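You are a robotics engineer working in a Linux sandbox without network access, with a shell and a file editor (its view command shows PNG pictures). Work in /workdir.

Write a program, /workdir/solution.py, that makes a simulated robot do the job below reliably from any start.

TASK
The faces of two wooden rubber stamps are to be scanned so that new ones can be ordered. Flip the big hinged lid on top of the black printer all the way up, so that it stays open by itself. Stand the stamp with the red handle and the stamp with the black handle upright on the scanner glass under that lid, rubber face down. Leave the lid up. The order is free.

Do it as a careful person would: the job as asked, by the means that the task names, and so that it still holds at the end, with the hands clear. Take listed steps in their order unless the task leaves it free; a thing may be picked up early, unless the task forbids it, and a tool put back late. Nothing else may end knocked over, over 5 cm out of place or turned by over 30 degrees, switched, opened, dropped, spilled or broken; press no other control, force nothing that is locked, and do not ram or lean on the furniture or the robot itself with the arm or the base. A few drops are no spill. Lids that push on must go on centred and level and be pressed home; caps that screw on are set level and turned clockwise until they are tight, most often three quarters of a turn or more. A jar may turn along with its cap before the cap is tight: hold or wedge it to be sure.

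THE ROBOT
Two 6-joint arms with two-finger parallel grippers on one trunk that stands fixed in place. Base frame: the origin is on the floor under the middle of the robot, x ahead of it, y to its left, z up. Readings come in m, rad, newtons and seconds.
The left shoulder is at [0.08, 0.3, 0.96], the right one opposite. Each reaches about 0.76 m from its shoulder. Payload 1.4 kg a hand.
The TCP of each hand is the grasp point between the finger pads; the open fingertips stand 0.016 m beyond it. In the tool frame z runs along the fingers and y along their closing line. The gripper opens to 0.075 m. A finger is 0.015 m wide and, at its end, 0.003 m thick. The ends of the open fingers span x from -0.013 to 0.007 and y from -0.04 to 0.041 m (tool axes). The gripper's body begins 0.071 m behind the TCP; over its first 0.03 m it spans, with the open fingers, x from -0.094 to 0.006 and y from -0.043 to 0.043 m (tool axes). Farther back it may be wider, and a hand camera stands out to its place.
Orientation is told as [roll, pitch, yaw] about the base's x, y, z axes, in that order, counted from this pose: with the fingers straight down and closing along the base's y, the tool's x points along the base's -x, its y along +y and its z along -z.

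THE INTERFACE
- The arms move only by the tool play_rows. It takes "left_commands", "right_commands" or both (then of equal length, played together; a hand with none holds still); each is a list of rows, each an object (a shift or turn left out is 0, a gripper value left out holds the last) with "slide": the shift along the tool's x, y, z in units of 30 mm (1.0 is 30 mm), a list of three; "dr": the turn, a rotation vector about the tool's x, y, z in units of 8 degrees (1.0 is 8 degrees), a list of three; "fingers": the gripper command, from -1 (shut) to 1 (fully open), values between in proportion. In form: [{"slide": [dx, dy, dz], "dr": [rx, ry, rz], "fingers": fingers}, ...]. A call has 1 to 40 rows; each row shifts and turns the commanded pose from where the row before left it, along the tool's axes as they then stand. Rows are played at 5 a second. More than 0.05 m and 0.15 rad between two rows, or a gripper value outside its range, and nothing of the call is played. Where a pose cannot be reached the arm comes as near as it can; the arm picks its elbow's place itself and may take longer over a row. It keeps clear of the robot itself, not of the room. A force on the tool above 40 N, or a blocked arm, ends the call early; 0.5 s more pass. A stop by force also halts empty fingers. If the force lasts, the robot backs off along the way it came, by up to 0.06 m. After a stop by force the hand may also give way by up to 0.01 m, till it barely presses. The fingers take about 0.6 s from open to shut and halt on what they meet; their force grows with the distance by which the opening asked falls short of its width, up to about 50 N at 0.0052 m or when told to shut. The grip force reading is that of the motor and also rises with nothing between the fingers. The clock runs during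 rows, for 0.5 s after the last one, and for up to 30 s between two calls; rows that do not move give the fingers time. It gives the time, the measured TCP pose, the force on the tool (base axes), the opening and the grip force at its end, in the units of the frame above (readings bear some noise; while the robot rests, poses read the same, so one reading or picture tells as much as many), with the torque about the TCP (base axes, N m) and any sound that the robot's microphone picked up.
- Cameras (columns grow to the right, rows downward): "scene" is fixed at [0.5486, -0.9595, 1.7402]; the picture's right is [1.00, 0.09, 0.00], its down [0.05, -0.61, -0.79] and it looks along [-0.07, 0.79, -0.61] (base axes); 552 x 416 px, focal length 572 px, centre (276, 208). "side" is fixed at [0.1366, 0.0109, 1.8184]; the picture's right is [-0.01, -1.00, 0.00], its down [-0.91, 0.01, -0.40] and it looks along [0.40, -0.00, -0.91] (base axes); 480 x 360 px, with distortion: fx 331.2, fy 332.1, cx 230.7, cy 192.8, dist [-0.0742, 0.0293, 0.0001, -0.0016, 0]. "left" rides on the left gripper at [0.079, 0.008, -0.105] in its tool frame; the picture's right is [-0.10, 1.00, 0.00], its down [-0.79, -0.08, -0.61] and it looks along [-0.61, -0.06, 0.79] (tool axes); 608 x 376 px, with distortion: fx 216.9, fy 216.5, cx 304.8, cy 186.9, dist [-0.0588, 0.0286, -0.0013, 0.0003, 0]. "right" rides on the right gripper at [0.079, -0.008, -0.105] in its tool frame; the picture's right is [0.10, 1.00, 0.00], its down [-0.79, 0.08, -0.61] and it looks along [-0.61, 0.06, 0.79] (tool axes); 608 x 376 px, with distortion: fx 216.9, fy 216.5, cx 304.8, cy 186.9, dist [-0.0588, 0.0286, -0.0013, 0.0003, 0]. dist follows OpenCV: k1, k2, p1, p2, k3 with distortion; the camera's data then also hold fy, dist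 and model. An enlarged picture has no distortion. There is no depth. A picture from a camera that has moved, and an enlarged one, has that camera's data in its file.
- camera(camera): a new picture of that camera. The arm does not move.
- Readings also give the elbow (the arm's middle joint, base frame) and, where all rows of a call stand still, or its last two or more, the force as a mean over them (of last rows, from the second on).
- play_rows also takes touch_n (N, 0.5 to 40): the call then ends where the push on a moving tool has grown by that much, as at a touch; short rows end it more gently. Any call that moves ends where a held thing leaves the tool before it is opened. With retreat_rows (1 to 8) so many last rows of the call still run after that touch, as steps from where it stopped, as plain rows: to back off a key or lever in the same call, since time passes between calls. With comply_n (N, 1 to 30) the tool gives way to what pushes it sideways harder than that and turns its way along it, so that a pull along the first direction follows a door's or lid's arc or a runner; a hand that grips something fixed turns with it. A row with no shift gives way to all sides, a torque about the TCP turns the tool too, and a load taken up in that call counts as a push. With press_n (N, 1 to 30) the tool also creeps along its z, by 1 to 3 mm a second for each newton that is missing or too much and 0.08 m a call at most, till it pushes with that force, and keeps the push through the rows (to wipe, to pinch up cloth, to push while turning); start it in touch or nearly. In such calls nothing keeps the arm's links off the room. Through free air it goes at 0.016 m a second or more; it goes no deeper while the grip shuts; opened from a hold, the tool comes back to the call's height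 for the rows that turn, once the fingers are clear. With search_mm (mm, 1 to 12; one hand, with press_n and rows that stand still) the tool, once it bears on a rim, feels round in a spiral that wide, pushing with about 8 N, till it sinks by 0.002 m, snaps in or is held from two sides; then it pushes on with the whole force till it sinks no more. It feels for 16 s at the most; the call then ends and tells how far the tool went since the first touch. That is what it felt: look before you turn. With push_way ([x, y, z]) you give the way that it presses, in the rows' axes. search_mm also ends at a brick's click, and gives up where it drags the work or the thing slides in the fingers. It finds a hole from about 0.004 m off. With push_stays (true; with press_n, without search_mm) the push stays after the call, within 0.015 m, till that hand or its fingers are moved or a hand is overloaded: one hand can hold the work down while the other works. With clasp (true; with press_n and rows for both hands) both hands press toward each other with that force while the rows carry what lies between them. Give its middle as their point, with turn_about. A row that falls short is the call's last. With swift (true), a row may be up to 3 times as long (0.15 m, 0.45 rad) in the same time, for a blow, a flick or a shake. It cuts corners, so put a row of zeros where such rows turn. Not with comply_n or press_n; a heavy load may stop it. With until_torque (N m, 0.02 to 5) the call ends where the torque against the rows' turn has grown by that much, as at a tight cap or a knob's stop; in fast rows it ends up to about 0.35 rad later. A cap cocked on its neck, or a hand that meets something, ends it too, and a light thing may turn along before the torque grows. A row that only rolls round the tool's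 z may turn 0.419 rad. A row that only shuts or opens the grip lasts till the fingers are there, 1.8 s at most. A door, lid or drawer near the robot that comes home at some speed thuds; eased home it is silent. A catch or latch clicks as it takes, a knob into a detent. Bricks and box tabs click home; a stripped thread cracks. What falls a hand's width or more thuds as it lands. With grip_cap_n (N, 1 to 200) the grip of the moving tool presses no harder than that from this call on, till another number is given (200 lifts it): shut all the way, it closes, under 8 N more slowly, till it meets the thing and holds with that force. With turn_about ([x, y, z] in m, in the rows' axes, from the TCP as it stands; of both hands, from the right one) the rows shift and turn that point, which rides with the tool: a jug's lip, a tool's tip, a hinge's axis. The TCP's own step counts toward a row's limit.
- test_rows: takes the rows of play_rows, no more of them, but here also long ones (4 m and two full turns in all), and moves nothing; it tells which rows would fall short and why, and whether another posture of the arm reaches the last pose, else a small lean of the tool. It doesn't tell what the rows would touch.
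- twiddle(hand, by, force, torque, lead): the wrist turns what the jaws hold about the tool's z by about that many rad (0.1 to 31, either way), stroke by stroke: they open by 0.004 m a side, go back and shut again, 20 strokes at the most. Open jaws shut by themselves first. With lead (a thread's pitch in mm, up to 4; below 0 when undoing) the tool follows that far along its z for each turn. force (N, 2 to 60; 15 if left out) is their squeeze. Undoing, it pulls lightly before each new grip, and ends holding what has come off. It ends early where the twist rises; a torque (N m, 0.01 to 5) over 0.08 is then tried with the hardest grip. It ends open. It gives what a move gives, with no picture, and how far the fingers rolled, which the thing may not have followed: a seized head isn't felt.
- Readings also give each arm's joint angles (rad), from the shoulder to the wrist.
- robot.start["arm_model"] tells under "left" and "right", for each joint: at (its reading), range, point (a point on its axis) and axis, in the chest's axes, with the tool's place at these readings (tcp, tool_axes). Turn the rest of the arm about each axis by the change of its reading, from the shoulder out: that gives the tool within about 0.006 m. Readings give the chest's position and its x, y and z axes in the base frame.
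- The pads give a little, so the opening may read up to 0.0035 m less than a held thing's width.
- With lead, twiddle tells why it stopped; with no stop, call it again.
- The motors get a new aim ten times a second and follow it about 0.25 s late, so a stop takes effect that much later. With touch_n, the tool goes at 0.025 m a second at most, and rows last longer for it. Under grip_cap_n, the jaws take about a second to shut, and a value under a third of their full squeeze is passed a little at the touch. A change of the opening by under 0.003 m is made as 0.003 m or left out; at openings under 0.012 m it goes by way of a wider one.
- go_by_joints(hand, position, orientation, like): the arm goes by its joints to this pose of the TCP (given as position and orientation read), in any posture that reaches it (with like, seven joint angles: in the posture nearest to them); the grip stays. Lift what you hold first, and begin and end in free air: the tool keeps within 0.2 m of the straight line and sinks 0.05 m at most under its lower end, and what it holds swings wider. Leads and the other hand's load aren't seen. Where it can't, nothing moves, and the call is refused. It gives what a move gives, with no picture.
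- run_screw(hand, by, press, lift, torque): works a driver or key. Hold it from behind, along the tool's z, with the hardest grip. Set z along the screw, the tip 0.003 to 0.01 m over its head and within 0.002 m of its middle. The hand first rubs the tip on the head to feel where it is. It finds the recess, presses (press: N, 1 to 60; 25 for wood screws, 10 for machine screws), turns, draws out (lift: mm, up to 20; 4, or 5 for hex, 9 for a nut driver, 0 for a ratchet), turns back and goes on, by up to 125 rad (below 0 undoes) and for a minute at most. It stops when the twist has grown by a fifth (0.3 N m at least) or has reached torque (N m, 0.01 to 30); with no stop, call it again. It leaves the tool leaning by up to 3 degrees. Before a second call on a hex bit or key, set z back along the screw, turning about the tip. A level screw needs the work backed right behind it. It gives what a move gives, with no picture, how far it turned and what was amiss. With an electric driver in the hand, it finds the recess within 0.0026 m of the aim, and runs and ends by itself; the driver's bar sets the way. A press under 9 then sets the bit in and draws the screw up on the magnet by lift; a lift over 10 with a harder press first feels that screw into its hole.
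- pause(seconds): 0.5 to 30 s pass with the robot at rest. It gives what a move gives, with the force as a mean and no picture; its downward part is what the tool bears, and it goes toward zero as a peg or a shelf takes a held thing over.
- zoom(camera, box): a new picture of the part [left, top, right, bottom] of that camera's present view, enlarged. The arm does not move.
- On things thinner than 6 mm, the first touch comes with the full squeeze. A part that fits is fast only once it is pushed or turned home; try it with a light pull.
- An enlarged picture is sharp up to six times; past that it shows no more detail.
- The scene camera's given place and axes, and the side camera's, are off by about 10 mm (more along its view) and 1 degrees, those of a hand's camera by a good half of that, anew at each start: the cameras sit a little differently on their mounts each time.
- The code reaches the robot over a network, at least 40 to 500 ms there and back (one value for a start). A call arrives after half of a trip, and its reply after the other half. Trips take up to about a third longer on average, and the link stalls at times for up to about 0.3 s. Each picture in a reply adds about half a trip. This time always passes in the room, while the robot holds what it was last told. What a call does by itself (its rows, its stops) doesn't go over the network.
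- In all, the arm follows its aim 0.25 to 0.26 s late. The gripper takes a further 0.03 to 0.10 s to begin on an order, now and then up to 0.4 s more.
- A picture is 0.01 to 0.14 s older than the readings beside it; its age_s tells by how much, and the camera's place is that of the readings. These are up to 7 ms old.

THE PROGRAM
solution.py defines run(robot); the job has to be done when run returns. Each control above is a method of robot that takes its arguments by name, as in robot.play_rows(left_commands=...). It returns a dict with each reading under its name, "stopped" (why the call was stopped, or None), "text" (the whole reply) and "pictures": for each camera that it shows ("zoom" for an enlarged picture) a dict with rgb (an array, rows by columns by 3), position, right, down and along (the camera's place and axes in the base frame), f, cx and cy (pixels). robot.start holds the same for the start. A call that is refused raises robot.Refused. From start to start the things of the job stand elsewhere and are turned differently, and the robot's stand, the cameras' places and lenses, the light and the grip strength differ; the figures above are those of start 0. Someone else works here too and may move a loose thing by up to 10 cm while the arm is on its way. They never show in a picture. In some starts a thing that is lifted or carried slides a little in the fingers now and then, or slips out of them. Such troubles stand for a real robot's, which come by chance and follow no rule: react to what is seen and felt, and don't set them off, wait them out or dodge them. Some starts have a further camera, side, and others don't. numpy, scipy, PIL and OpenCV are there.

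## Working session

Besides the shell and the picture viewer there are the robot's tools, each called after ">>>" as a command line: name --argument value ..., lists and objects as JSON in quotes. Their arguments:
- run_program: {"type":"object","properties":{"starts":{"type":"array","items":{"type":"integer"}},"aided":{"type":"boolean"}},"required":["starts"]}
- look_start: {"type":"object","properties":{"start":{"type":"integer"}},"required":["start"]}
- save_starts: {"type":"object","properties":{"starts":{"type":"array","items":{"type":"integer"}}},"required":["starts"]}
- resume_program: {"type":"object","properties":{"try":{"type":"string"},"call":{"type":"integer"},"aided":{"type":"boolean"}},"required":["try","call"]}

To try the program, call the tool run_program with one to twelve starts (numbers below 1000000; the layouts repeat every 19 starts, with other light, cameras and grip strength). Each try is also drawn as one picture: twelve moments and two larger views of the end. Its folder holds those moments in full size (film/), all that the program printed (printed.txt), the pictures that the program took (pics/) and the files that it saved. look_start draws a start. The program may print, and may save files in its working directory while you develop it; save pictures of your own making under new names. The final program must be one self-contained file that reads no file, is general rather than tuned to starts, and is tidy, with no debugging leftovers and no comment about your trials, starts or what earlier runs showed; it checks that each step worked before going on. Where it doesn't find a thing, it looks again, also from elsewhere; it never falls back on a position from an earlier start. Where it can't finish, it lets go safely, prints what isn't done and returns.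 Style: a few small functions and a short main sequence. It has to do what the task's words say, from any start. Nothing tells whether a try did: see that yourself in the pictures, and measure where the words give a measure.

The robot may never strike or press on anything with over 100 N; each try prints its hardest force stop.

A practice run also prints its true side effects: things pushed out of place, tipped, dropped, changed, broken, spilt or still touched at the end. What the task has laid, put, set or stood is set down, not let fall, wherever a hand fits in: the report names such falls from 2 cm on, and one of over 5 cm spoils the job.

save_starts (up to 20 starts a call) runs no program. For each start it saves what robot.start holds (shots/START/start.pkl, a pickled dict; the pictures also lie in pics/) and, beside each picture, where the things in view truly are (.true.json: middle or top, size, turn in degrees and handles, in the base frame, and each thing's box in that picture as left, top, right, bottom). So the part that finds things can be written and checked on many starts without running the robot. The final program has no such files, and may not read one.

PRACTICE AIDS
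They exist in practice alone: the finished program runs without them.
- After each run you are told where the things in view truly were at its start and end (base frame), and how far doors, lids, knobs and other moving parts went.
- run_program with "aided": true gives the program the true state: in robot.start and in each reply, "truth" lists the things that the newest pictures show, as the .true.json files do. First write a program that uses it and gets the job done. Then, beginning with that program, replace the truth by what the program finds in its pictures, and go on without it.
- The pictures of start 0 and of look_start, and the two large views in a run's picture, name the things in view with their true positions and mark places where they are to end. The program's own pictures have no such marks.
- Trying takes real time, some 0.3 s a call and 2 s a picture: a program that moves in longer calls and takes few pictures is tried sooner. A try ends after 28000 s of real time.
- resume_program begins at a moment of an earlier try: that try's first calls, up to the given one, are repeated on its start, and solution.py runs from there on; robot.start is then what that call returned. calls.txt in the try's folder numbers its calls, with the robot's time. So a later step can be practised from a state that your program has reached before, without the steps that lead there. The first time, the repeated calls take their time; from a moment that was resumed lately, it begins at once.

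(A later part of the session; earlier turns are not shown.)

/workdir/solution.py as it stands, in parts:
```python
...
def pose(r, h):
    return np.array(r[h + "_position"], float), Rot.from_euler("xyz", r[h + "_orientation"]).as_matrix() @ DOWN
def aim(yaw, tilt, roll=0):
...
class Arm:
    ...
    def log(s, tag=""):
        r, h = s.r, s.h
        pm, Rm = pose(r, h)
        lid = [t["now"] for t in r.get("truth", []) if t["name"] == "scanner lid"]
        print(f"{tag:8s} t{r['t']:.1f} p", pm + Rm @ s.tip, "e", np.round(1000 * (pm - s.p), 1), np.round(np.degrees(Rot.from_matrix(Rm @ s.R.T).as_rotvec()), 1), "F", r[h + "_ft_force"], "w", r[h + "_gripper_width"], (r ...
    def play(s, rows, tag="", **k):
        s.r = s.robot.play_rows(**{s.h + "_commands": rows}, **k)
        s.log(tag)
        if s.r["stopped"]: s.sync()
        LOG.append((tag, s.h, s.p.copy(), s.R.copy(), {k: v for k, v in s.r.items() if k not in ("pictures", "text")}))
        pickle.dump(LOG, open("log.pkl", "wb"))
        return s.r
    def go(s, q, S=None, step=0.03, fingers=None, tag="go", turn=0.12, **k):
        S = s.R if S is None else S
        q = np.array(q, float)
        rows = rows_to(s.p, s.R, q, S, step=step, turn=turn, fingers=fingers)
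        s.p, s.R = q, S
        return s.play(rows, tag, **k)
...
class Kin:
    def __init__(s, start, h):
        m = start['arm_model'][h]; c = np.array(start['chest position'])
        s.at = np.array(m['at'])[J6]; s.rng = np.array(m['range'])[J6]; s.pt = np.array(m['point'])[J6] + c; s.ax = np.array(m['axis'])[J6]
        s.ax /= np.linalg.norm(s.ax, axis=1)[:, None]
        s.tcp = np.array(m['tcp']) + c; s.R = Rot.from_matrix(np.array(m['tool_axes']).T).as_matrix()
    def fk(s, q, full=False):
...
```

View /tmp/m2.png

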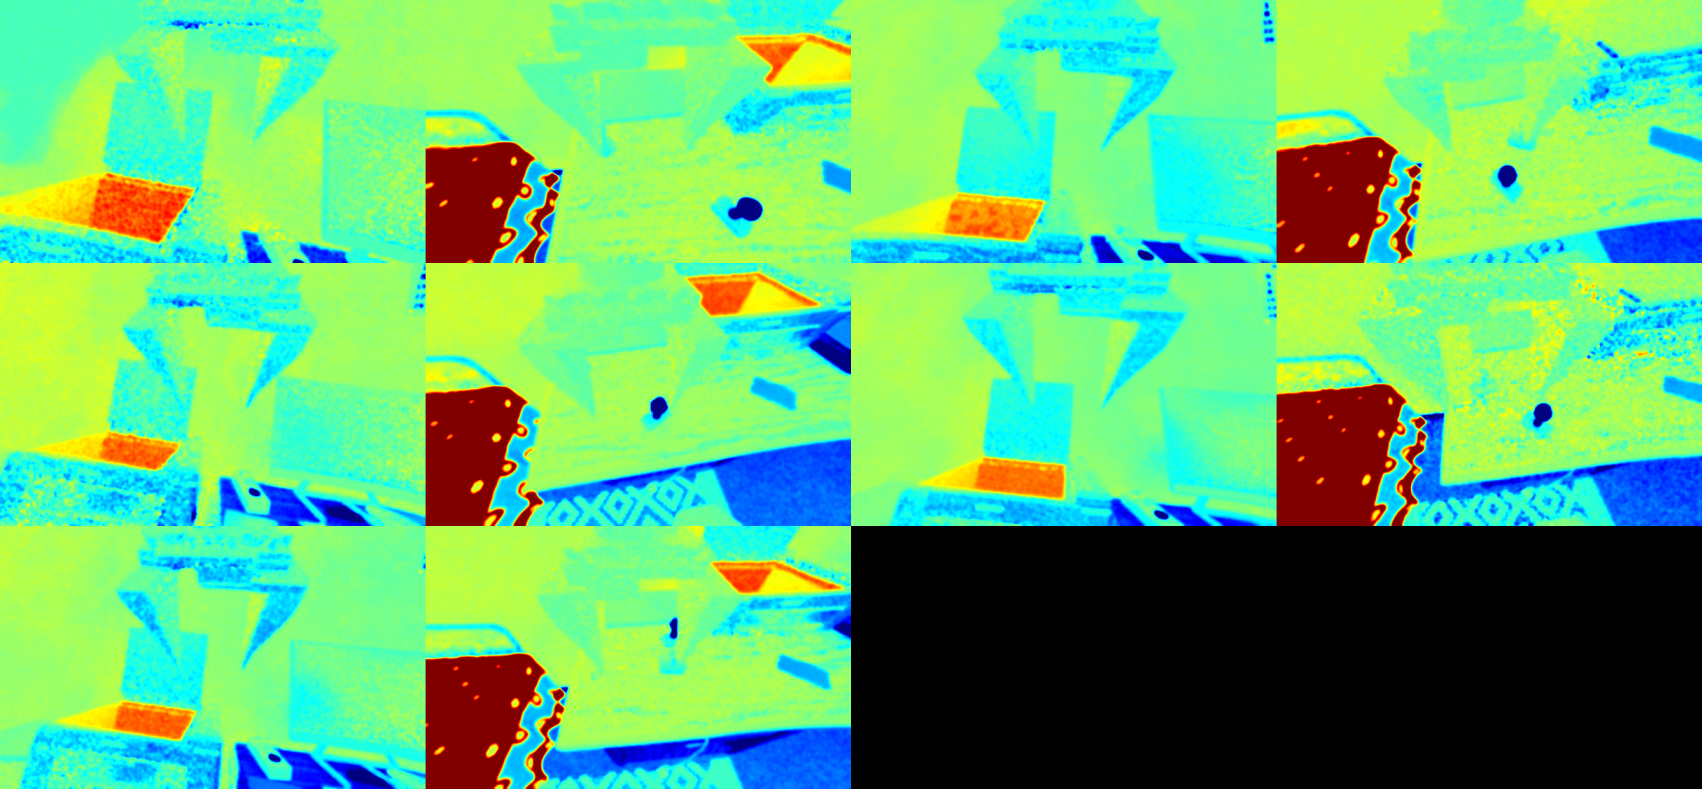

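```bash
cd /workdir; cat > dev/main.py <<'E'
"""Flips the printer's scanner lid up and stands both rubber stamps on the glass.

The left hand's camera finds the lid's label, the glass and the stamps by colour and fits their
known shapes to the outlines. The right hand feels for the lid's edge and lifts it with one
fingertip. The left hand carries each stamp by its knob. Lengths are in m, angles in degrees.
"""
import itertools
from collections import namedtuple

import cv2
import numpy as np
from scipy.optimize import least_squares
from scipy.spatial.transform import Rotation

UP = np.array([0.0, 0.0, 1.0])
DESK, GLASS, LID = 0.72, 0.842, 0.864  # heights of the three surfaces

# The printer's frame has its origin in the middle of the shut lid's top front edge.
LABEL_AT, LABEL_HALF = np.array([0.031, 0.11, 0.0]), (0.025, 0.0175, 0.0)
GLASS_AT, GLASS_HALF = np.array([0.124, 0.0, GLASS - LID]), (0.105, 0.13, 0.0)
BODY_AT, BODY_HALF = np.array([0.142, -0.032, -0.07]), (0.144, 0.182, 0.074)
HINGE = 0.255

# A stamp's wooden block, and how far its knob's ridge and its rubber face lie from the block's middle.
BLOCK_HALF, TO_KNOB, TO_FACE = (0.0248, 0.012, 0.0066), 0.043, 0.0115

# In the tool's frame: joint springs, the pads' middle, and balls (x, y, z, radius) around the low parts.
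STIFFNESS = np.array([80.0, 80.0, 80.0, 10.0, 10.0, 10.0])
PADS = np.array([-0.003, 0.0, 0.0])
HAND = np.array([[0, 0.027, 0.016, 0.005], [0, -0.027, 0.016, 0.005], [0, 0.04, -0.05, 0.02],
                 [0, -0.04, -0.05, 0.02], [0.079, 0.008, -0.105, 0.035]])

Stamp = namedtuple("Stamp", "colour middle axes")


class Unfinished(Exception):
    """A step that could not be done."""


# ---------------------------------------------------------------- geometry

def spin(order, angles):
    return Rotation.from_euler(order, angles, degrees=True).as_matrix()


def aim(yaw, tilt, roll=0):
    """Tool axes with the fingers tilted from straight down toward the heading yaw."""
    return spin("ZY", [yaw, -tilt]) @ np.diag([-1.0, 1.0, -1.0]) @ spin("z", roll)


def heading(yaw):
    return spin("z", yaw)[:, 0]


def corners(half):
    return np.array(list(itertools.product((-1, 1), repeat=3))) * half


def box_distance(points, middle, half):
    return np.linalg.norm((np.abs(points - middle) - half).clip(0), axis=-1)


class Frame:
    """A level frame, given by its origin and its heading."""

    def __init__(self, origin=(0, 0, 0), yaw=0.0):
        self.origin, self.yaw, self.axes = np.array(origin, float), yaw, spin("z", yaw)

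    def world(self, points):
        return self.origin + np.asarray(points) @ self.axes.T

    def local(self, points):
        return (points - self.origin) @ self.axes


# ---------------------------------------------------------------- the arms

class Arm:
    """One arm. Its moves place the tool point `tip` and are told in the axes of `frame`."""

    def __init__(self, robot, hand):
        self.robot, self.hand, self.reading = robot, hand, robot.start
        model, chest = robot.start["arm_model"][hand], np.array(robot.start["chest position"])
        free = np.ptp(model["range"], axis=1) > 0
        self.zero, self.range = np.array(model["at"])[free], np.array(model["range"])[free]
        self.pivots = np.array(model["point"])[free] + chest
        self.shafts = np.array([a / np.linalg.norm(a) for a in np.array(model["axis"])[free]])
        self.rest = chest + model["tcp"], Rotation.from_matrix(np.transpose(model["tool_axes"])).as_matrix()
        self.frame, self.tip, self.lens_shift = Frame(), PADS, np.zeros(3)
        self.command = self.pose()
        self.turn = self.command[1]

    def pose(self):
        place, angles = self.reading[self.hand + "_position"], self.reading[self.hand + "_orientation"]
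        return np.array(place), spin("xyz", np.degrees(angles)) @ aim(0, 0)

    def at(self):
        place, axes = self.pose()
        return self.frame.local(place + axes @ self.tip)

    def width(self):
        return self.reading[self.hand + "_gripper_width"]

    def bearing(self, point):
        x, y, _ = point - self.pivots[0]
        return np.degrees(np.arctan2(y, x))

    def forward(self, joints):
        """The tip's place, the tool's axes, and how both change with each joint."""
        turn, shift, pivots, shafts = np.eye(3), np.zeros(3), [], []
        for pivot, shaft, angle in zip(self.pivots, self.shafts, joints - self.zero):
            pivots.append(turn @ pivot + shift)
            shafts.append(turn @ shaft)
            turn = turn @ cv2.Rodrigues(shaft * angle)[0]
            shift = pivots[-1] - turn @ pivot
        axes = turn @ self.rest[1]
        place = turn @ self.rest[0] + shift + axes @ self.tip
        return place, axes, np.hstack([np.cross(shafts, place - pivots), 0.2 * np.array(shafts)]).T

    def solve(self, point, axes):
        """Joint angles that bring the tip nearest to a pose, and by how much they miss it."""
        joints = self.zero
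        for _ in range(100):
            place, turn, rates = self.forward(joints)
            miss = np.r_[point - place, 0.2 * Rotation.from_matrix(axes @ turn.T).as_rotvec()]
            if np.linalg.norm(miss) < 1e-4:
                break
            change = rates.T @ np.linalg.solve(rates @ rates.T + 1e-4 * np.eye(6), miss)
            joints = np.clip(joints + change * min(1, 0.4 / np.abs(change).max()), *(self.range + [0.005, -0.005]).T)
        return joints, np.linalg.norm(miss)

    def reaches(self, point, axes):
        return self.solve(point, axes)[1] < 0.001

    def move(self, point, turn=None, push=(0, 0, 0), step=0.03, opening=None, **options):
        """Goes straight to a pose, with the soft joints wound up so that the tip pushes with `push` N there."""
        self.turn = self.turn if turn is None else self.frame.axes @ turn
        joints, _ = self.solve(self.frame.world(point), self.turn)
        joints = joints + self.frame.axes @ push @ self.forward(joints)[2][:3] / STIFFNESS
        place, axes, _ = self.forward(np.clip(joints, *(self.range + [0.005, -0.005]).T))
        start, held = self.command
        self.command = place - axes @ self.tip, axes
        shift, twist = self.command[0] - start, Rotation.from_matrix(held.T @ axes).as_rotvec()
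        count = int(np.clip(np.ceil(max(np.linalg.norm(shift) / step, np.linalg.norm(twist) / 0.12)), 1, 40))
        rows = [{"slide": (shift @ held @ cv2.Rodrigues(twist * k / count)[0] / count / 0.03).tolist(),
                 "dr": (np.degrees(twist) / count / 8).tolist()} for k in range(count)]
        return self.play(rows, opening, **options)

    def play(self, rows, opening=None, **options):
        """Plays rows, and tells whether they ran to their end."""
        if opening is not None:
            rows[0]["fingers"] = 2 * opening / 0.075 - 1
        self.reading = self.robot.play_rows(**{self.hand + "_commands": rows}, **options)
        if self.reading["stopped"]:
            self.command = self.pose()
        return not self.reading["stopped"]

    def grip(self, opening, **options):
        self.play([{}, {}], opening, **options)

    def look(self, box=None):
        if box is None:
            picture = self.robot.camera(camera=self.hand)["pictures"][self.hand]
        else:
            picture = self.robot.zoom(camera=self.hand, box=box)["pictures"]["zoom"]
        return View(picture, self.lens_shift)


# ---------------------------------------------------------------- seeing

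class View:
    """A picture with its camera's place, and its colours freed of their cast."""

    def __init__(self, picture, lens_shift):
        self.axes = np.array([picture["right"], picture["down"], picture["along"]])
        self.place = picture["position"] + lens_shift @ self.axes
        self.focal, self.bend = picture["f"], np.array(picture.get("dist", np.zeros(5)), float)
        self.lens = np.array([[self.focal, 0, picture["cx"]], [0, picture.get("fy", self.focal), picture["cy"]], [0, 0, 1]])
        rgb = cv2.GaussianBlur(picture["rgb"].astype(np.float32), (0, 0), 0.8) + 4
        usable = rgb[(rgb.max(2) > 30) & (rgb.max(2) < 245)]
        self.rgb = rgb / np.median(usable / usable[:, 1:2], axis=0)
        self.size = np.array(rgb.shape[1::-1])
        red, green, blue = self.rgb.transpose(2, 0, 1)
        warm, hue = (red - blue > 0.42 * red) & (red > 40), (green - blue) / np.maximum(red - blue, 1)
        self.wood, self.red = warm & (hue > 0.27) & (hue < 0.62), warm & (hue <= 0.27)

    def flat(self, pixels):
        return cv2.undistortPoints(np.array(pixels, float).reshape(-1, 1, 2), self.lens, self.bend)[:, 0]

    def ray(self, pixel):
        way = np.append(self.flat(pixel), 1) @ self.axes
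        return way / np.linalg.norm(way)

    def on_level(self, pixel, height):
        way = self.ray(pixel)
        return self.place + way * (height - self.place[2]) / min(way[2], -0.02)

    def pixels(self, points):
        seen = (np.reshape(points, (-1, 3)) - self.place) @ self.axes.T
        return cv2.projectPoints(seen, np.zeros(3), np.zeros(3), self.lens, self.bend)[0][:, 0]

    def scale(self, point):
        """Pixels to the metre at a point."""
        return self.focal / max((point - self.place) @ self.axes[2], 0.02)

    def patch(self, point, radius):
        """Mask of the pixels that look at a ball."""
        mask = np.zeros(self.wood.shape, np.uint8)
        middle = self.pixels(point)[0].clip(-9999, 9999).astype(int)
        return cv2.circle(mask, middle.tolist(), int(radius * self.scale(point)) + 1, 1, -1) > 0

    def ring(self, outline, near, far):
        """Mask of a band round an outline."""
        outside = cv2.fillConvexPoly(np.ones(self.wood.shape, np.uint8), cv2.convexHull(outline), 0)
        distance = cv2.distanceTransform(outside, cv2.DIST_L2, 3)
        return (distance > near) & (distance <= far)

    def box(self, point, radius):
        """A part of the picture, of the picture's own shape, that holds a ball."""
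        half = self.size / self.size[1] * np.clip(radius * self.scale(point), self.size[1] / 12, self.size[1] / 2)
        middle = self.pixels(point)[0].clip(half, self.size - half)
        return np.r_[middle - half, middle + half].round().astype(int).tolist()

    def fit(self, outline, half, middle, poses):
        """Fits a box to the convex parts of an outline. Gives its middle, its axes and the misfit in m."""
        hull = cv2.convexHull(outline)
        rim = self.flat([p for p in outline[::1 + len(outline) // 160] if (p > 0).all() and (p < self.size - 1).all()
                         and cv2.pointPolygonTest(hull, p.tolist(), True) < 2])

        def placed(x, pose):
            return x[:3], Rotation.from_euler("zxy", x[3:]).as_matrix() @ pose

        def gaps(x, pose):
            place, axes = placed(x, pose)
            seen = (place + corners(half) @ axes.T - self.place) @ self.axes.T
            shape = seen[:, :2] / seen[:, 2:].clip(0.01)
            shape = shape[cv2.convexHull(shape.astype(np.float32), returnPoints=False)[:, 0]]
            normals = (np.roll(shape, -1, 0) - shape)[:, ::-1] * [1, -1]
            normals /= np.linalg.norm(normals, axis=1, keepdims=True) + 1e-12
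            outside = (rim @ normals.T - (shape * normals).sum(1)).max(1) * self.focal - 1
            return np.r_[outside / 1.5, x[4:] / 0.05]

        tries = [(least_squares(gaps, np.r_[middle, 0, 0, 0], args=(pose,), loss="soft_l1", max_nfev=40,
                                x_scale=[0.01] * 3 + [0.1] * 3), pose) for pose in poses]
        best, pose = min(tries, key=lambda t: t[0].cost)
        return *placed(best.x, pose), 1.5 * np.abs(best.fun).mean() / self.scale(best.x[:3])


def outlines(mask, least):
    """Outlines of the mask's patches of at least that many pixels, the largest first."""
    mask = cv2.morphologyEx(mask.astype(np.uint8), cv2.MORPH_OPEN, np.ones((3, 3)))
    found = cv2.findContours(mask, cv2.RETR_EXTERNAL, cv2.CHAIN_APPROX_NONE)[0]
    return sorted((c[:, 0] for c in found if cv2.contourArea(c) >= least), key=cv2.contourArea, reverse=True)


def calibrate_camera(arm):
    """Measures how the camera sits on its mount, from the open fingertips seen against the wall."""
    for yaw in (10, 25, 0):
        arm.move([0.42, 0.33, 1.0], aim(yaw, 65), opening=0.075)
        view, (place, axes) = arm.look(), arm.pose()
        tips = place + np.array([[-0.001, -0.039, 0.016], [-0.001, 0.039, 0.016]]) @ axes.T
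        across = []
        for u, v in view.pixels(tips).astype(int):
            window = view.rgb[v - 30:v + 30, u - 30:u + 30, 1]
            rows, columns = np.nonzero(window < (np.median(window[0]) + window.min()) / 2)
            end = rows <= rows.min() + 2
            way = view.ray([u - 30 + columns[end].mean(), v - 30 + rows.min()])
            across.append(np.eye(3) - np.outer(way, way))
        shift = np.linalg.solve(sum(across), sum(a @ (tip - view.place) for a, tip in zip(across, tips)))
        if np.linalg.norm(shift) < 0.02 and np.linalg.norm(across[0] @ (tips[0] - view.place - shift)) < 0.002:
            arm.lens_shift = view.axes @ shift
            return


def find_label(view):
    """The outline of the bright label with the orange heading on the black lid, or None."""
    red, _, blue = view.rgb.transpose(2, 0, 1)
    for level in (130, 100, 170):
        for outline in outlines(red > level, 20):
            area = cv2.contourArea(outline) / view.scale(view.on_level(outline.mean(0), LID)) ** 2
            if 1.5e-4 < area < 4e-3:
                inside, around = view.ring(outline, -1, 0), view.ring(outline, 2, 3 + len(outline) / 40)
                orange, white = np.mean(blue[inside] < 0.75 * red[inside]), np.mean(blue[inside] > 0.8 * red[inside])
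                if orange > 0.08 and white > 0.3 and np.percentile(red[around], 80) < 0.5 * np.median(red[inside]):
                    return outline
    return None


def printer_frame(arm, middle, axes, part_at):
    """The printer's frame from the fitted pose of one of its level parts."""
    yaw = (np.degrees(np.arctan2(axes[1, 0], axes[0, 0])) + 90) % 180 - 90
    level = Rotation.align_vectors([UP], [axes[:, 2]])[0].as_matrix()
    origin = arm.at() + level @ (middle - arm.at()) - spin("z", yaw) @ part_at
    return Frame([origin[0], origin[1], LID], yaw)


def find_printer(arm):
    """Spots the label from afar and then measures it from close by."""
    for place, yaw, tilt in [((0.42, 0.22, 1.05), -30, 45), ((0.42, 0.08, 1.08), -25, 40), ((0.45, 0.3, 1.1), 0, 35),
                             ((0.42, 0.0, 1.1), -50, 45)]:
        arm.move(place, aim(yaw, tilt))
        view = arm.look()
        outline = find_label(view)
        if outline is None:
            continue
        label = view.on_level(outline.mean(0), LID)
        yaw = arm.bearing(label)
        arm.move(label - 0.03 * heading(yaw) + 0.1 * UP, aim(yaw, 35))
        view = arm.look()
        outline = find_label(view)
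        if outline is None:
            continue
        label = view.on_level(outline.mean(0), LID)
        view = arm.look(view.box(label, 0.045))
        outline = find_label(view)
        if outline is not None:
            middle, axes, misfit = view.fit(outline, LABEL_HALF, label, [spin("z", a) for a in (-30, 0, 30)])
            if misfit < 0.0006:
                return printer_frame(arm, middle, axes, LABEL_AT)
    raise Unfinished("the printer's lid was not found")


def spot_blocks(view, height):
    """Rough places of wooden patches of a block's size on a level."""
    places = []
    for outline in outlines(view.wood, 30):
        place = view.on_level(outline.mean(0), height + TO_FACE)
        area = cv2.contourArea(outline) / view.scale(place) ** 2
        around = view.rgb[view.ring(outline, 3, 8)]
        if 1e-4 < area < 5e-3 and np.mean(around[:, 2] > 0.65 * around[:, 0]) > 0.55:
            places.append(place)
    return places


def measure_stamp(arm, view, place):
    """The stamp whose block lies in the direction of `place`, from an enlarged picture; or None."""
    view = arm.look(view.box(place + 0.012 * UP, 0.052))
    found = outlines(view.wood, 1e-4 * view.scale(place) ** 2)
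    if not found:
        return None
    outline = min(found, key=lambda o: np.linalg.norm(o.mean(0) - view.pixels(place)))
    guess = view.place + view.ray(outline.mean(0)) * np.linalg.norm(place - view.place)
    middle, axes, misfit = view.fit(outline, BLOCK_HALF, guess, [spin("z", a) for a in (0, 45, 90, 135)])
    if misfit > 0.0006:
        return None
    red = view.red[view.patch(middle + 0.025 * axes[:, 2], 0.012)]
    return Stamp("red" if red.sum() > 0.15 * red.size else "black", middle, axes)


def stamp_near(arm, place, within):
    """The stamp that is seen nearest to a place, or None."""
    view = arm.look()
    way = (place - view.place) / np.linalg.norm(place - view.place)
    found = outlines(view.wood, 1e-4 * view.scale(place) ** 2)
    guesses = [view.place + view.ray(o.mean(0)) * np.linalg.norm(place - view.place) for o in found]
    guess = min(guesses, key=lambda g: np.linalg.norm(g - place), default=None)
    if guess is None or np.linalg.norm(guess - place) > within:
        return None
    stamp = measure_stamp(arm, view, guess)
    return stamp if stamp and np.linalg.norm(stamp.middle - place) < within else None


def survey_desk(arm, wanted):
    """The stamps on the desk by colour, looked for from one place after another."""
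    stamps = {}
    for place, yaw, tilt in [((0.36, 0.26, 0.99), -10, 20), ((0.48, 0.25, 0.99), -15, 22), ((0.33, 0.15, 1.0), -30, 12),
                             ((0.42, 0.36, 1.0), 10, 15), ((0.42, 0.0, 1.02), -50, 15)]:
        arm.move(place, aim(yaw, tilt), opening=0)
        view = arm.look()
        for guess in spot_blocks(view, DESK):
            stamp = measure_stamp(arm, view, guess)
            if stamp and abs(stamp.middle[2] - DESK) < 0.07:
                stamps[stamp.colour] = stamp._replace(middle=np.append(stamp.middle[:2], DESK + TO_FACE))
        if wanted <= set(stamps):
            break
    return stamps


# ---------------------------------------------------------------- the lid

def touch_top(arm, y):
    """Height at which the fingertip comes to rest on the shut lid."""
    arm.move([0.035, y, 0.045], aim(-18, 65, -87))
    arm.move([0.035, y, -0.035], step=0.006)
    top = arm.at()[2]
    arm.move([0.035, y, top + 0.03], step=0.015)
    return top


def touch_edge(arm, y, top):
    """Creeps toward the lid's front edge. Gives where it is, or None if the lid stands open."""
    arm.move([-0.045, y, top + 0.025], aim(-18, 65, -87), step=0.015)
    arm.move([-0.035, y, top - 0.014], step=0.015)
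    for x in np.arange(-0.024, 0.045, 0.004):
        arm.move([x, y, top - 0.014], step=0.003)
        if x - arm.at()[0] > 0.0052:
            return arm.at()[0]
    return None


def prise_lid(arm, y, top, edge):
    """Slides the fingertip into the slot under the lid and lifts ever harder, until the catch gives."""
    arm.move([edge + 0.005, y, top - 0.055], step=0.004)
    if arm.at()[2] < top - 0.033:
        return False
    arm.move(arm.at(), push=(8, 0, -2), step=0.004)
    seat = arm.at()[2]
    for lift in np.arange(3, 32, 1.5):
        x, _, z = arm.at()
        if not arm.move([x, y, z], push=(max(6, 0.4 * lift), 0, lift), step=0.008) or arm.at()[2] > seat + 0.015:
            return True
    return False


def swing_lid(arm, y, hinge):
    """Pushes the lid round its hinge from below and eases it against its stop. Tells whether it got there."""
    def under(angle):
        return hinge + spin("y", angle) @ [-np.interp(angle, [50, 80], [0.21, 0.18]), y, -0.018]

    def opened():
        x, _, z = arm.at() - hinge
        return np.degrees(np.arctan2(z, -x) + np.arcsin(0.018 / np.hypot(x, z)))

    def tool(angle):
        last = np.array([12 + arm.bearing(arm.frame.world(under(80))) - arm.frame.yaw, 100, -90])
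        share = np.clip((angle - 20) / 55, 0, 1)
        return aim(*((1 - share) * np.array([-18, 65, -87]) + share * last))

    arm.move(under(opened()), push=(3, 0, 2), step=0.012)
    force = 5
    for _ in range(25):
        angle = min(opened() + 12, 76)
        arm.move(under(angle), tool(angle), push=force * spin("y", angle)[:, 2], step=0.012)
        force = np.clip(force + 0.3 * (angle - opened()), 0, 25)
        if opened() > 72:
            break
    for _ in range(4):
        before = arm.at()
        arm.move([min(before[0] + 0.045, hinge[0] - 0.005), y, under(80)[2]], step=0.0012, touch_n=12)
        if arm.at()[0] < before[0] + 0.003:
            break
    return opened() > 80


def open_lid(arm, printer):
    """Opens the lid with the lower fingertip of a hand that is turned on its side."""
    arm.move([0.42, -0.2, 0.97], aim(0, 50, -45), opening=0.06)
    arm.frame, arm.tip = printer, np.array([-0.003, 0.03, 0.016])
    y = np.interp(printer.origin[0], [0.49, 0.59], [-0.04, -0.085])
    top, hinge, done = touch_top(arm, y), None, False
    for aside in (0, -0.015, 0.015, -0.025, 0.025):
        edge = touch_edge(arm, y + aside, top)
        hinge = np.array([(edge or 0) + HINGE, 0, top]) if edge is not None or hinge is None else hinge
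        if edge is None or prise_lid(arm, y + aside, top, edge):
            done = swing_lid(arm, y + aside, hinge)
        arm.move(arm.at() - [0.06, 0, 0], step=0.012)
        arm.move([-0.06, y, top + 0.12], aim(-18, 65, -87))
        if done:
            break
    arm.frame, arm.tip = Frame(), PADS
    arm.move([0.38, -0.32, 1.0], aim(0, 35))
    if not done:
        raise Unfinished("the lid did not open")


# ---------------------------------------------------------------- the stamps

def plan_spots(arm, printer):
    """Two places side by side on the glass, the farther first, and the tilt of the hand that reaches them."""
    corner = GLASS_AT + np.array(GLASS_HALF) * [-1, 1, 0]
    side = 0.038 * heading(arm.bearing(printer.world(corner)) - printer.yaw + 90)
    for tilt in range(44, 72, 2):
        margin = np.interp(tilt, [44, 60], [0.06, 0.042])
        spots = printer.world(corner + (margin + np.abs(side)) * [1, -1, 0] + [-side, side])
        if all(arm.reaches(s + 0.01 * heading(arm.bearing(s)) + z * UP, aim(arm.bearing(s), tilt))
               for s in spots for z in (0.04, 0.1)):
            break
    return list(spots), tilt


def plan_grasp(arm, stamp, tilt, others, printer):
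    """The heading from which the hand has most room at a stamp, and a score for it."""
    knob, best = stamp.middle + TO_KNOB * UP, (-1, 0)
    for swing in (0, 15, -15, 30, -30, 45, -45, 60, -60):
        yaw = arm.bearing(knob) + swing
        balls = knob + HAND[:, :3] @ aim(yaw, tilt).T
        room = [box_distance(printer.local(balls), BODY_AT, BODY_HALF)]
        room += [box_distance(balls, other.middle + 0.022 * UP, (0.022, 0.022, 0.034)) for other in others]
        miss = arm.solve(knob - 0.015 * heading(yaw), aim(yaw, tilt))[1]
        best = max(best, (min((room - HAND[:, 3]).min(), 0.025) - 1e-4 * abs(swing) - 2 * miss, yaw))
    return best


def close_in(arm, stamp, tilt, others, printer):
    """Brings the open fingers round the stamp's knob, looking again at every step."""
    yaw = arm.bearing(stamp.middle)
    arm.move(stamp.middle + 0.15 * UP - 0.02 * heading(yaw), aim(yaw, 25), opening=0.05)
    stamp = stamp_near(arm, stamp.middle, 0.05)
    if stamp is None:
        return False
    yaw = plan_grasp(arm, stamp, tilt, others, printer)[1]
    goal = stamp.middle + TO_KNOB * stamp.axes[:, 2] + 0.03 * UP - 0.02 * heading(yaw)
    arm.move(goal + 0.065 * UP, aim(yaw, tilt))
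    arm.move(goal, step=0.015)
    for _ in range(7):
        stamp = stamp_near(arm, stamp.middle, 0.03)
        if stamp is None:
            return False
        miss = stamp.middle + (TO_KNOB - 0.001) * stamp.axes[:, 2] - arm.at()
        if np.linalg.norm(miss @ arm.turn / [0.0035, 0.003, 0.005]) < 1:
            return True
        goal = goal + miss
        arm.move(goal, step=0.008)
    return np.linalg.norm(miss) < 0.007


def held_stamp(arm):
    """The stamp that is felt and seen in the fingers, or None."""
    return stamp_near(arm, arm.at() - TO_KNOB * UP, 0.035) if arm.width() > 0.006 else None


def set_down(arm, spot):
    """Lowers the held stamp until the surface bears it, and lets go."""
    stamp = held_stamp(arm)
    if stamp is None:
        return False
    goal = spot + arm.at() - (stamp.middle - TO_FACE * stamp.axes[:, 2]) + 0.018 * UP
    arm.move(goal, step=0.008)
    free = arm.at()[2] - goal[2]
    for _ in range(12):
        goal = goal - 0.005 * UP
        arm.move(goal, step=0.005)
        if arm.at()[2] - goal[2] > max(free, 0.004) + 0.007:
            break
    arm.move(goal + 0.004 * UP)
    arm.grip(0.05)
    return True


def carry(arm, spot, tilt):
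    """Takes the stamp between the fingers to a spot on the glass and stands it there."""
    arm.grip(0, grip_cap_n=25)
    yaw, start = arm.bearing(spot), arm.at()
    over = spot + (TO_KNOB + TO_FACE + 0.04) * UP
    if arm.width() < 0.015 or not arm.move(start + 0.03 * UP, step=0.01) or not held_stamp(arm):
        return False
    rise = np.append((start - 0.02 * heading(arm.bearing(start)))[:2], over[2] + 0.01)
    return (arm.move(rise, step=0.02) and arm.move(over - 0.09 * heading(yaw) + 0.01 * UP, aim(yaw, tilt), step=0.02)
            and arm.move(over, step=0.015) and set_down(arm, spot))


def place_stamps(arm, printer):
    spots, tilt = plan_spots(arm, printer)
    wanted = {"red", "black"}
    for _ in range(8):
        stamps = survey_desk(arm, wanted)
        if not stamps:
            break
        others = {c: [s for s in stamps.values() if s.colour != c] for c in stamps}
        colour = max(stamps, key=lambda c: plan_grasp(arm, stamps[c], tilt, others[c], printer))
        placed = close_in(arm, stamps[colour], tilt, others[colour], printer) and carry(arm, spots[0], tilt)
        arm.grip(0.05)
        arm.move(arm.at() + 0.04 * UP - 0.025 * heading(arm.bearing(arm.at())), step=0.01)
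        if placed and stamp_near(arm, spots[0] + TO_FACE * UP, 0.04):
            wanted.discard(colour)
            spots.pop(0)
        arm.move(np.append(arm.at()[:2], 1.0) - 0.03 * heading(arm.bearing(arm.at())))
        if not wanted:
            return
    raise Unfinished("not on the glass: the stamp with the " + " and the ".join(sorted(wanted)) + " handle")


def run(robot):
    left, right = Arm(robot, "left"), Arm(robot, "right")
    try:
        calibrate_camera(left)
        printer = find_printer(left)
        left.move([0.36, 0.3, 1.0], aim(-10, 20))
        open_lid(right, printer)
        glass_look(left, printer)
        place_stamps(left, printer)
        glass_look(left, printer)
    except Unfinished as reason:
        print("Not done:", reason)
    left.move([0.38, 0.3, 1.02], aim(0, 30))


def glass_look(arm, printer):
    middle = printer.world(GLASS_AT)
    yaw = arm.bearing(middle)
    arm.move(middle - 0.13 * heading(yaw) + 0.21 * UP, aim(yaw, 42), opening=0)
    arm.look()
E
cat > dev/wrap.py <<'E'


import sys as _sys, pickle as _pickle
np.set_printoptions(precision=4, suppress=True, linewidth=220)
_LOG = open("log.txt", "w")
def _say(*a): print(*a, file=_LOG, flush=True)
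def _truth(r):
    out = []
    for t in r.get("truth", []) or []:
        if t["name"] == "scanner lid": out.append(f"lid {t['now']} piv {t['pivot'][:2]}")
        if "stamp" in t["name"]: out.append(f"{t['name'][:4]} {t['centre']} y{t['yaw']:.0f} t{t['tilt']}")
    return " | ".join(out)
_play = Arm.play
def _logged_play(self, rows, opening=None, **options):
    f = _sys._getframe(2); cmd = self.command
    ok = _play(self, rows, opening, **options)
    r = self.reading; p, R = self.pose()
    _say(f"{f.f_code.co_name[:10]}:{f.f_lineno} t{r['t']:.0f}", self.at(), "e", np.round(1000 * (p - cmd[0]), 1), np.round(np.degrees(Rotation.from_matrix(R @ cmd[1].T).as_rotvec())), "F", np.round(r[self.hand + "_ft_force"]), "w", self.width(), (r["stopped"] or "")[:90], _truth(r))
    return ok
Arm.play = _logged_play
_fit = View.fit
def _logged_fit(self, outline, half, middle, poses):
    m, a, e = _fit(self, outline, half, middle, poses)
    _say("   fit", _sys._getframe(1).f_code.co_name, m, "up", np.round(a[:, 2], 2), "yaw", round(np.degrees(np.arctan2(a[1, 0], a[0, 0]))), "misfit", round(e * 1000, 2))
    return m, a, e
View.fit = _logged_fit
def _spy(name, show):
    g = globals(); f = g[name]
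    def w(*a, **k):
        out = f(*a, **k); _say("==", name, show(out, *a)); return out
    g[name] = w
_spy("calibrate_camera", lambda o, a: np.round(1000 * a.lens_shift, 1))
_spy("printer_frame", lambda o, *a: (o.origin, round(o.yaw, 1)))
_spy("plan_spots", lambda o, *a: o)
_spy("survey_desk", lambda o, *a: {k: v.middle for k, v in o.items()})
_spy("stamp_near", lambda o, a, *b: o and (o.colour, "knob-pads in tool", np.round(1000 * (o.middle + TO_KNOB * o.axes[:, 2] - a.at()) @ a.turn, 1)))
for _n in ("touch_top", "touch_edge", "prise_lid", "swing_lid", "close_in", "carry"): _spy(_n, lambda o, *a: o)
E
cat dev/main.py dev/wrap.py > solution.py; python - <<'E'
import pickle, numpy as np, json, glob
src=open('dev/main.py').read(); exec(src)
class R: start=pickle.load(open('shots/2/start.pkl','rb'))
a=Arm(R,'left')
for cx in (.614,.664,.714):
    for cy in (-.02,-.07,-.12):
        s,t=plan_spots(a,Frame([cx-.125,cy,LID],0)); print(cx,cy,t,np.round(np.array(s)[:,:2]-[cx-.106,cy+.13],3).tolist())
for s in (2,12,16,22,36):
    D=pickle.load(open(f'runs/019_start{s}/data.pkl','rb'))
    out=[]
    for p in (D[0]['pic'],D[1]['pic'],D[1]['zoom']):
        v=View(p,np.zeros(3)); o=find_label(v); out.append(None if o is None else np.round(v.on_level(o.mean(0),LID)[:2]-D[1]['truth']['scanner lid']['centre'][:2],3).tolist())
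    print(s,out,np.round(spot_blocks(View(D[0]['pic'],np.zeros(3)),DESK),3)[:,:2].tolist(),[t['centre'][:2] for n,t in D[0]['truth'].items() if 'stamp' in n])
for s in range(19):
    r=pickle.load(open(f'shots/{s}/start.pkl','rb')); v=View(r['pictures']['left'],np.zeros(3)); o=find_label(v)
    print(s,None if o is None else np.round(v.on_level(o.mean(0),LID)[:2],3), len(spot_blocks(v,DESK)),end='; ')
E
```

```text
0.614 -0.02 44 [[0.06, -0.13], [0.09, -0.06]]
0.614 -0.07 44 [[0.06, -0.127], [0.096, -0.06]]
0.614 -0.12 48 [[0.055, -0.119], [0.097, -0.055]]
0.664 -0.02 46 [[0.058, -0.129], [0.085, -0.058]]
0.664 -0.07 52 [[0.051, -0.119], [0.084, -0.051]]
0.664 -0.12 56 [[0.046, -0.112], [0.085, -0.046]]
0.714 -0.02 54 [[0.049, -0.121], [0.074, -0.049]]
0.714 -0.07 60 [[0.042, -0.112], [0.072, -0.042]]
0.714 -0.12 66 [[0.042, -0.109], [0.078, -0.042]]
2 [[-0.115, 0.11], [-0.205, -0.072], [-0.086, 0.104]] [[0.307, -0.203], [0.513, -0.342], [0.411, 0.156], [0.587, 0.068], [0.382, 0.457], [0.642, -0.551], [0.349, 0.323]] [[0.41, 0.15], [0.592, 0.072]]
12 [[-0.254, -0.063], [-0.198, -0.099], [-0.106, 0.109]] [[0.339, 0.164], [0.445, -0.31], [0.495, 0.364], [0.464, -0.5], [0.393, -0.395], [0.566, -0.515], [0.383, 0.468], [0.614, -0.661]] [[0.348, 0.164], [0.504, 0.362]]
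16 [[-0.106, 0.115], [-0.191, -0.096], [-0.096, 0.11]] [[0.452, 0.128], [0.551, 0.195], [0.619, -0.508], [0.413, 0.474], [0.644, -0.646]] [[0.457, 0.122], [0.556, 0.192]]
22 [[-0.064, 0.083], [-0.197, -0.116], [-0.079, 0.096]] [[0.519, -0.395], [0.548, 0.243], [0.522, 0.168], [0.38, -0.384], [0.652, -0.64], [0.688, -0.799]] [[0.498, 0.175], [0.52, 0.247]]
36 [None, [-0.036, 0.072], [-0.065, 0.08]] [[0.645, -0.342], [0.486, 0.241], [0.656, 0.419], [0.866, -0.644], [0.379, 0.481], [0.292, -0.201], [0.445, 0.485], [0.914, -0.83]] [[0.449, 0.249], [0.611, 0.412]]
0 [0.592 0.035] 6; 1 [ 0.613 -0.041] 2; 2 [0.58  0.004] 4; 3 [0.541 0.012] 3; 4 [ 0.633 -0.026] 5; 5 [0.563 0.083] 7; 6 [0.546 0.061] 4; 7 [0.57  0.027] 4; 8 [ 0.664 -0.068] 4; 9 [0.57  0.031] 3; 10 [0.605 0.052] 5; 11 [0.653 0.015] 3; 12 [0.504 0.044] 3; 13 [ 0.635 -0.03 ] 3; 14 [0.517 0.081] 2; 15 [ 0.625 -0.111] 6; 16 [0.548 0.049] 4; 17 [0.65  0.099] 2; 18 [0.559 0.094] 4; 
```

```bash
cd /workdir; cat > /tmp/a.py <<'E'
import pickle, numpy as np, json, glob
exec(open('dev/main.py').read())
def cands(view,true):
    red, _, blue = view.rgb.transpose(2, 0, 1)
    for level in (130,):
        for outline in outlines(red > level, 20):
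            P=view.on_level(outline.mean(0), LID)
            area = cv2.contourArea(outline) / view.scale(P) ** 2
            if 1.5e-4 < area < 4e-3:
                inside, around = view.ring(outline, -1, 0), view.ring(outline, 2, 3 + len(outline) / 40)
                orange, white = np.mean(blue[inside] < 0.75 * red[inside]), np.mean(blue[inside] > 0.8 * red[inside])
                wide=view.ring(outline,2,3+len(outline)/12); w=view.rgb[wide]
                if orange>0.05 and white>0.2 and np.percentile(red[around], 80) < 0.6 * np.median(red[inside]):
                    print('   ',np.round(P[:2]-true,3),outline.mean(0).round(),'px',cv2.contourArea(outline),'area',round(area*1e6),'or',round(orange,2),'wh',round(white,2),'dark',round(np.percentile(red[around], 80)/np.median(red[inside]),2),'solid',round(cv2.contourArea(outline)/cv2.contourArea(cv2.convexHull(outline)),2),'warm ring',round(np.mean(w[:,2]<0.8*w[:,0]),2),'bright',round(np.median(red[inside])))
for s in (2,12,16,22,36):
    D=pickle.load(open(f'runs/019_start{s}/data.pkl','rb'))
    for k,p in enumerate((D[0]['pic'],D[1]['pic'],D[1]['zoom'])):
        print(s,k,end=''); cands(View(p,np.zeros(3)),np.array(D[1]['truth']['scanner lid']['centre'][:2])+[-.094,.11])
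E
python /tmp/a.py
```

```text
2 0    [-0.021  0.   ] [220. 222.] px 112.0 area 516 or 0.26 wh 0.67 dark 0.39 solid 0.93 warm ring 0.02 bright 170
2 1    [-0.111 -0.182] [ 56. 112.] px 3596.5 area 3047 or 0.37 wh 0.62 dark 0.36 solid 0.88 warm ring 0.32 bright 185
    [ 0.008 -0.006] [281. 106.] px 1115.5 area 1069 or 0.35 wh 0.63 dark 0.25 solid 0.97 warm ring 0.04 bright 183
2 2    [ 0.008 -0.006] [255. 269.] px 16200.5 area 1204 or 0.26 wh 0.73 dark 0.31 solid 0.99 warm ring 0.0 bright 265
12 0    [-0.16  -0.173] [ 43. 171.] px 2087.5 area 3848 or 0.25 wh 0.74 dark 0.46 solid 0.88 warm ring 0.39 bright 163
    [-0.013  0.006] [218. 200.] px 211.5 area 643 or 0.32 wh 0.64 dark 0.3 solid 0.94 warm ring 0.03 bright 168
12 1    [-0.104 -0.209] [ 55. 118.] px 3433.0 area 3337 or 0.36 wh 0.63 dark 0.4 solid 0.88 warm ring 0.35 bright 169
    [-0.012 -0.001] [274.  83.] px 1597.0 area 1188 or 0.34 wh 0.63 dark 0.21 solid 0.97 warm ring 0.04 bright 176
12 2    [-0.012 -0.001] [226. 221.] px 21966.5 area 1348 or 0.26 wh 0.73 dark 0.27 solid 0.99 warm ring 0.0 bright 262
16 016 116 2    [-0.002 -0.   ] [248. 246.] px 20519.5 area 1367 or 0.27 wh 0.72 dark 0.22 solid 0.99 warm ring 0.01 bright 225
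22 0    [ 0.03  -0.027] [211. 225.] px 118.0 area 561 or 0.25 wh 0.67 dark 0.33 solid 0.93 warm ring 0.04 bright 157
22 1    [-0.103 -0.226] [ 57. 122.] px 3441.0 area 3731 or 0.41 wh 0.58 dark 0.4 solid 0.9 warm ring 0.33 bright 161
    [ 0.015 -0.014] [281.  97.] px 1413.0 area 1327 or 0.34 wh 0.64 dark 0.24 solid 0.97 warm ring 0.05 bright 158
22 2    [ 0.015 -0.014] [255. 308.] px 18371.5 area 1513 or 0.25 wh 0.73 dark 0.3 solid 0.99 warm ring 0.0 bright 223
36 0    [-0.333  0.13 ] [249.  42.] px 311.5 area 185 or 0.08 wh 0.88 dark 0.6 solid 0.88 warm ring 0.96 bright 177
36 1    [ 0.058 -0.038] [275. 125.] px 1260.5 area 1712 or 0.35 wh 0.63 dark 0.27 solid 0.96 warm ring 0.02 bright 205
36 2    [ 0.029 -0.03 ] [211. 361.] px 5017.0 area 484 or 0.29 wh 0.67 dark 0.39 solid 0.98 warm ring 0.0 bright 247
```

```bash
cd /workdir; python - <<'E'
s=open('dev/main.py').read()
s=s.replace('''                orange, white = np.mean(blue[inside] < 0.75 * red[inside]), np.mean(blue[inside] > 0.8 * red[inside])
                if orange > 0.08 and white > 0.3 and np.percentile(red[around], 80) < 0.5 * np.median(red[inside]):
                    return outline
''','''                on_black = np.percentile(red[around], 80) < 0.5 * np.median(red[inside]) and orange[around].mean() < 0.1
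                if on_black and 0.1 < orange[inside].mean() < 0.6:
                    return outline
''').replace('''    for level in (130, 100, 170):''','''    orange = blue < 0.75 * red
    for level in (130, 100, 170, 75):''').replace("view.ring(outline, 2, 3 + len(outline) / 40)","view.ring(outline, 2, 4 + len(outline) / 40)")
s=s.replace('''        for guess in spot_blocks(view, DESK):
            stamp = measure_stamp(arm, view, guess)
''','''        for guess in spot_blocks(view, DESK):
            stamp = measure_stamp(arm, view, guess) if np.linalg.norm((guess - arm.pivots[0])[:2]) < 0.7 and guess[1] > -0.15 else None
''')
open('dev/main.py','w').write(s)
E
cat dev/main.py dev/wrap.py > solution.py; python - <<'E'
import pickle, numpy as np, json, glob
src=open('dev/main.py').read(); exec(src)
for s in (2,12,16,22,36):
    D=pickle.load(open(f'runs/019_start{s}/data.pkl','rb'))
    out=[]
    for p in (D[0]['pic'],D[1]['pic'],D[1]['zoom']):
        v=View(p,np.zeros(3)); o=find_label(v); out.append(None if o is None else np.round(v.on_level(o.mean(0),LID)[:2]-D[1]['truth']['scanner lid']['centre'][:2],3).tolist())
    print(s,out)
E
```

```text
2 [[-0.115, 0.11], [-0.086, 0.104], [-0.086, 0.104]]
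12 [[-0.107, 0.116], [-0.106, 0.109], [-0.106, 0.109]]
16 [[-0.106, 0.115], [-0.096, 0.109], [-0.096, 0.11]]
22 [[-0.064, 0.083], [-0.079, 0.096], [-0.079, 0.096]]
36 [None, [-0.036, 0.072], [-0.065, 0.08]]
```

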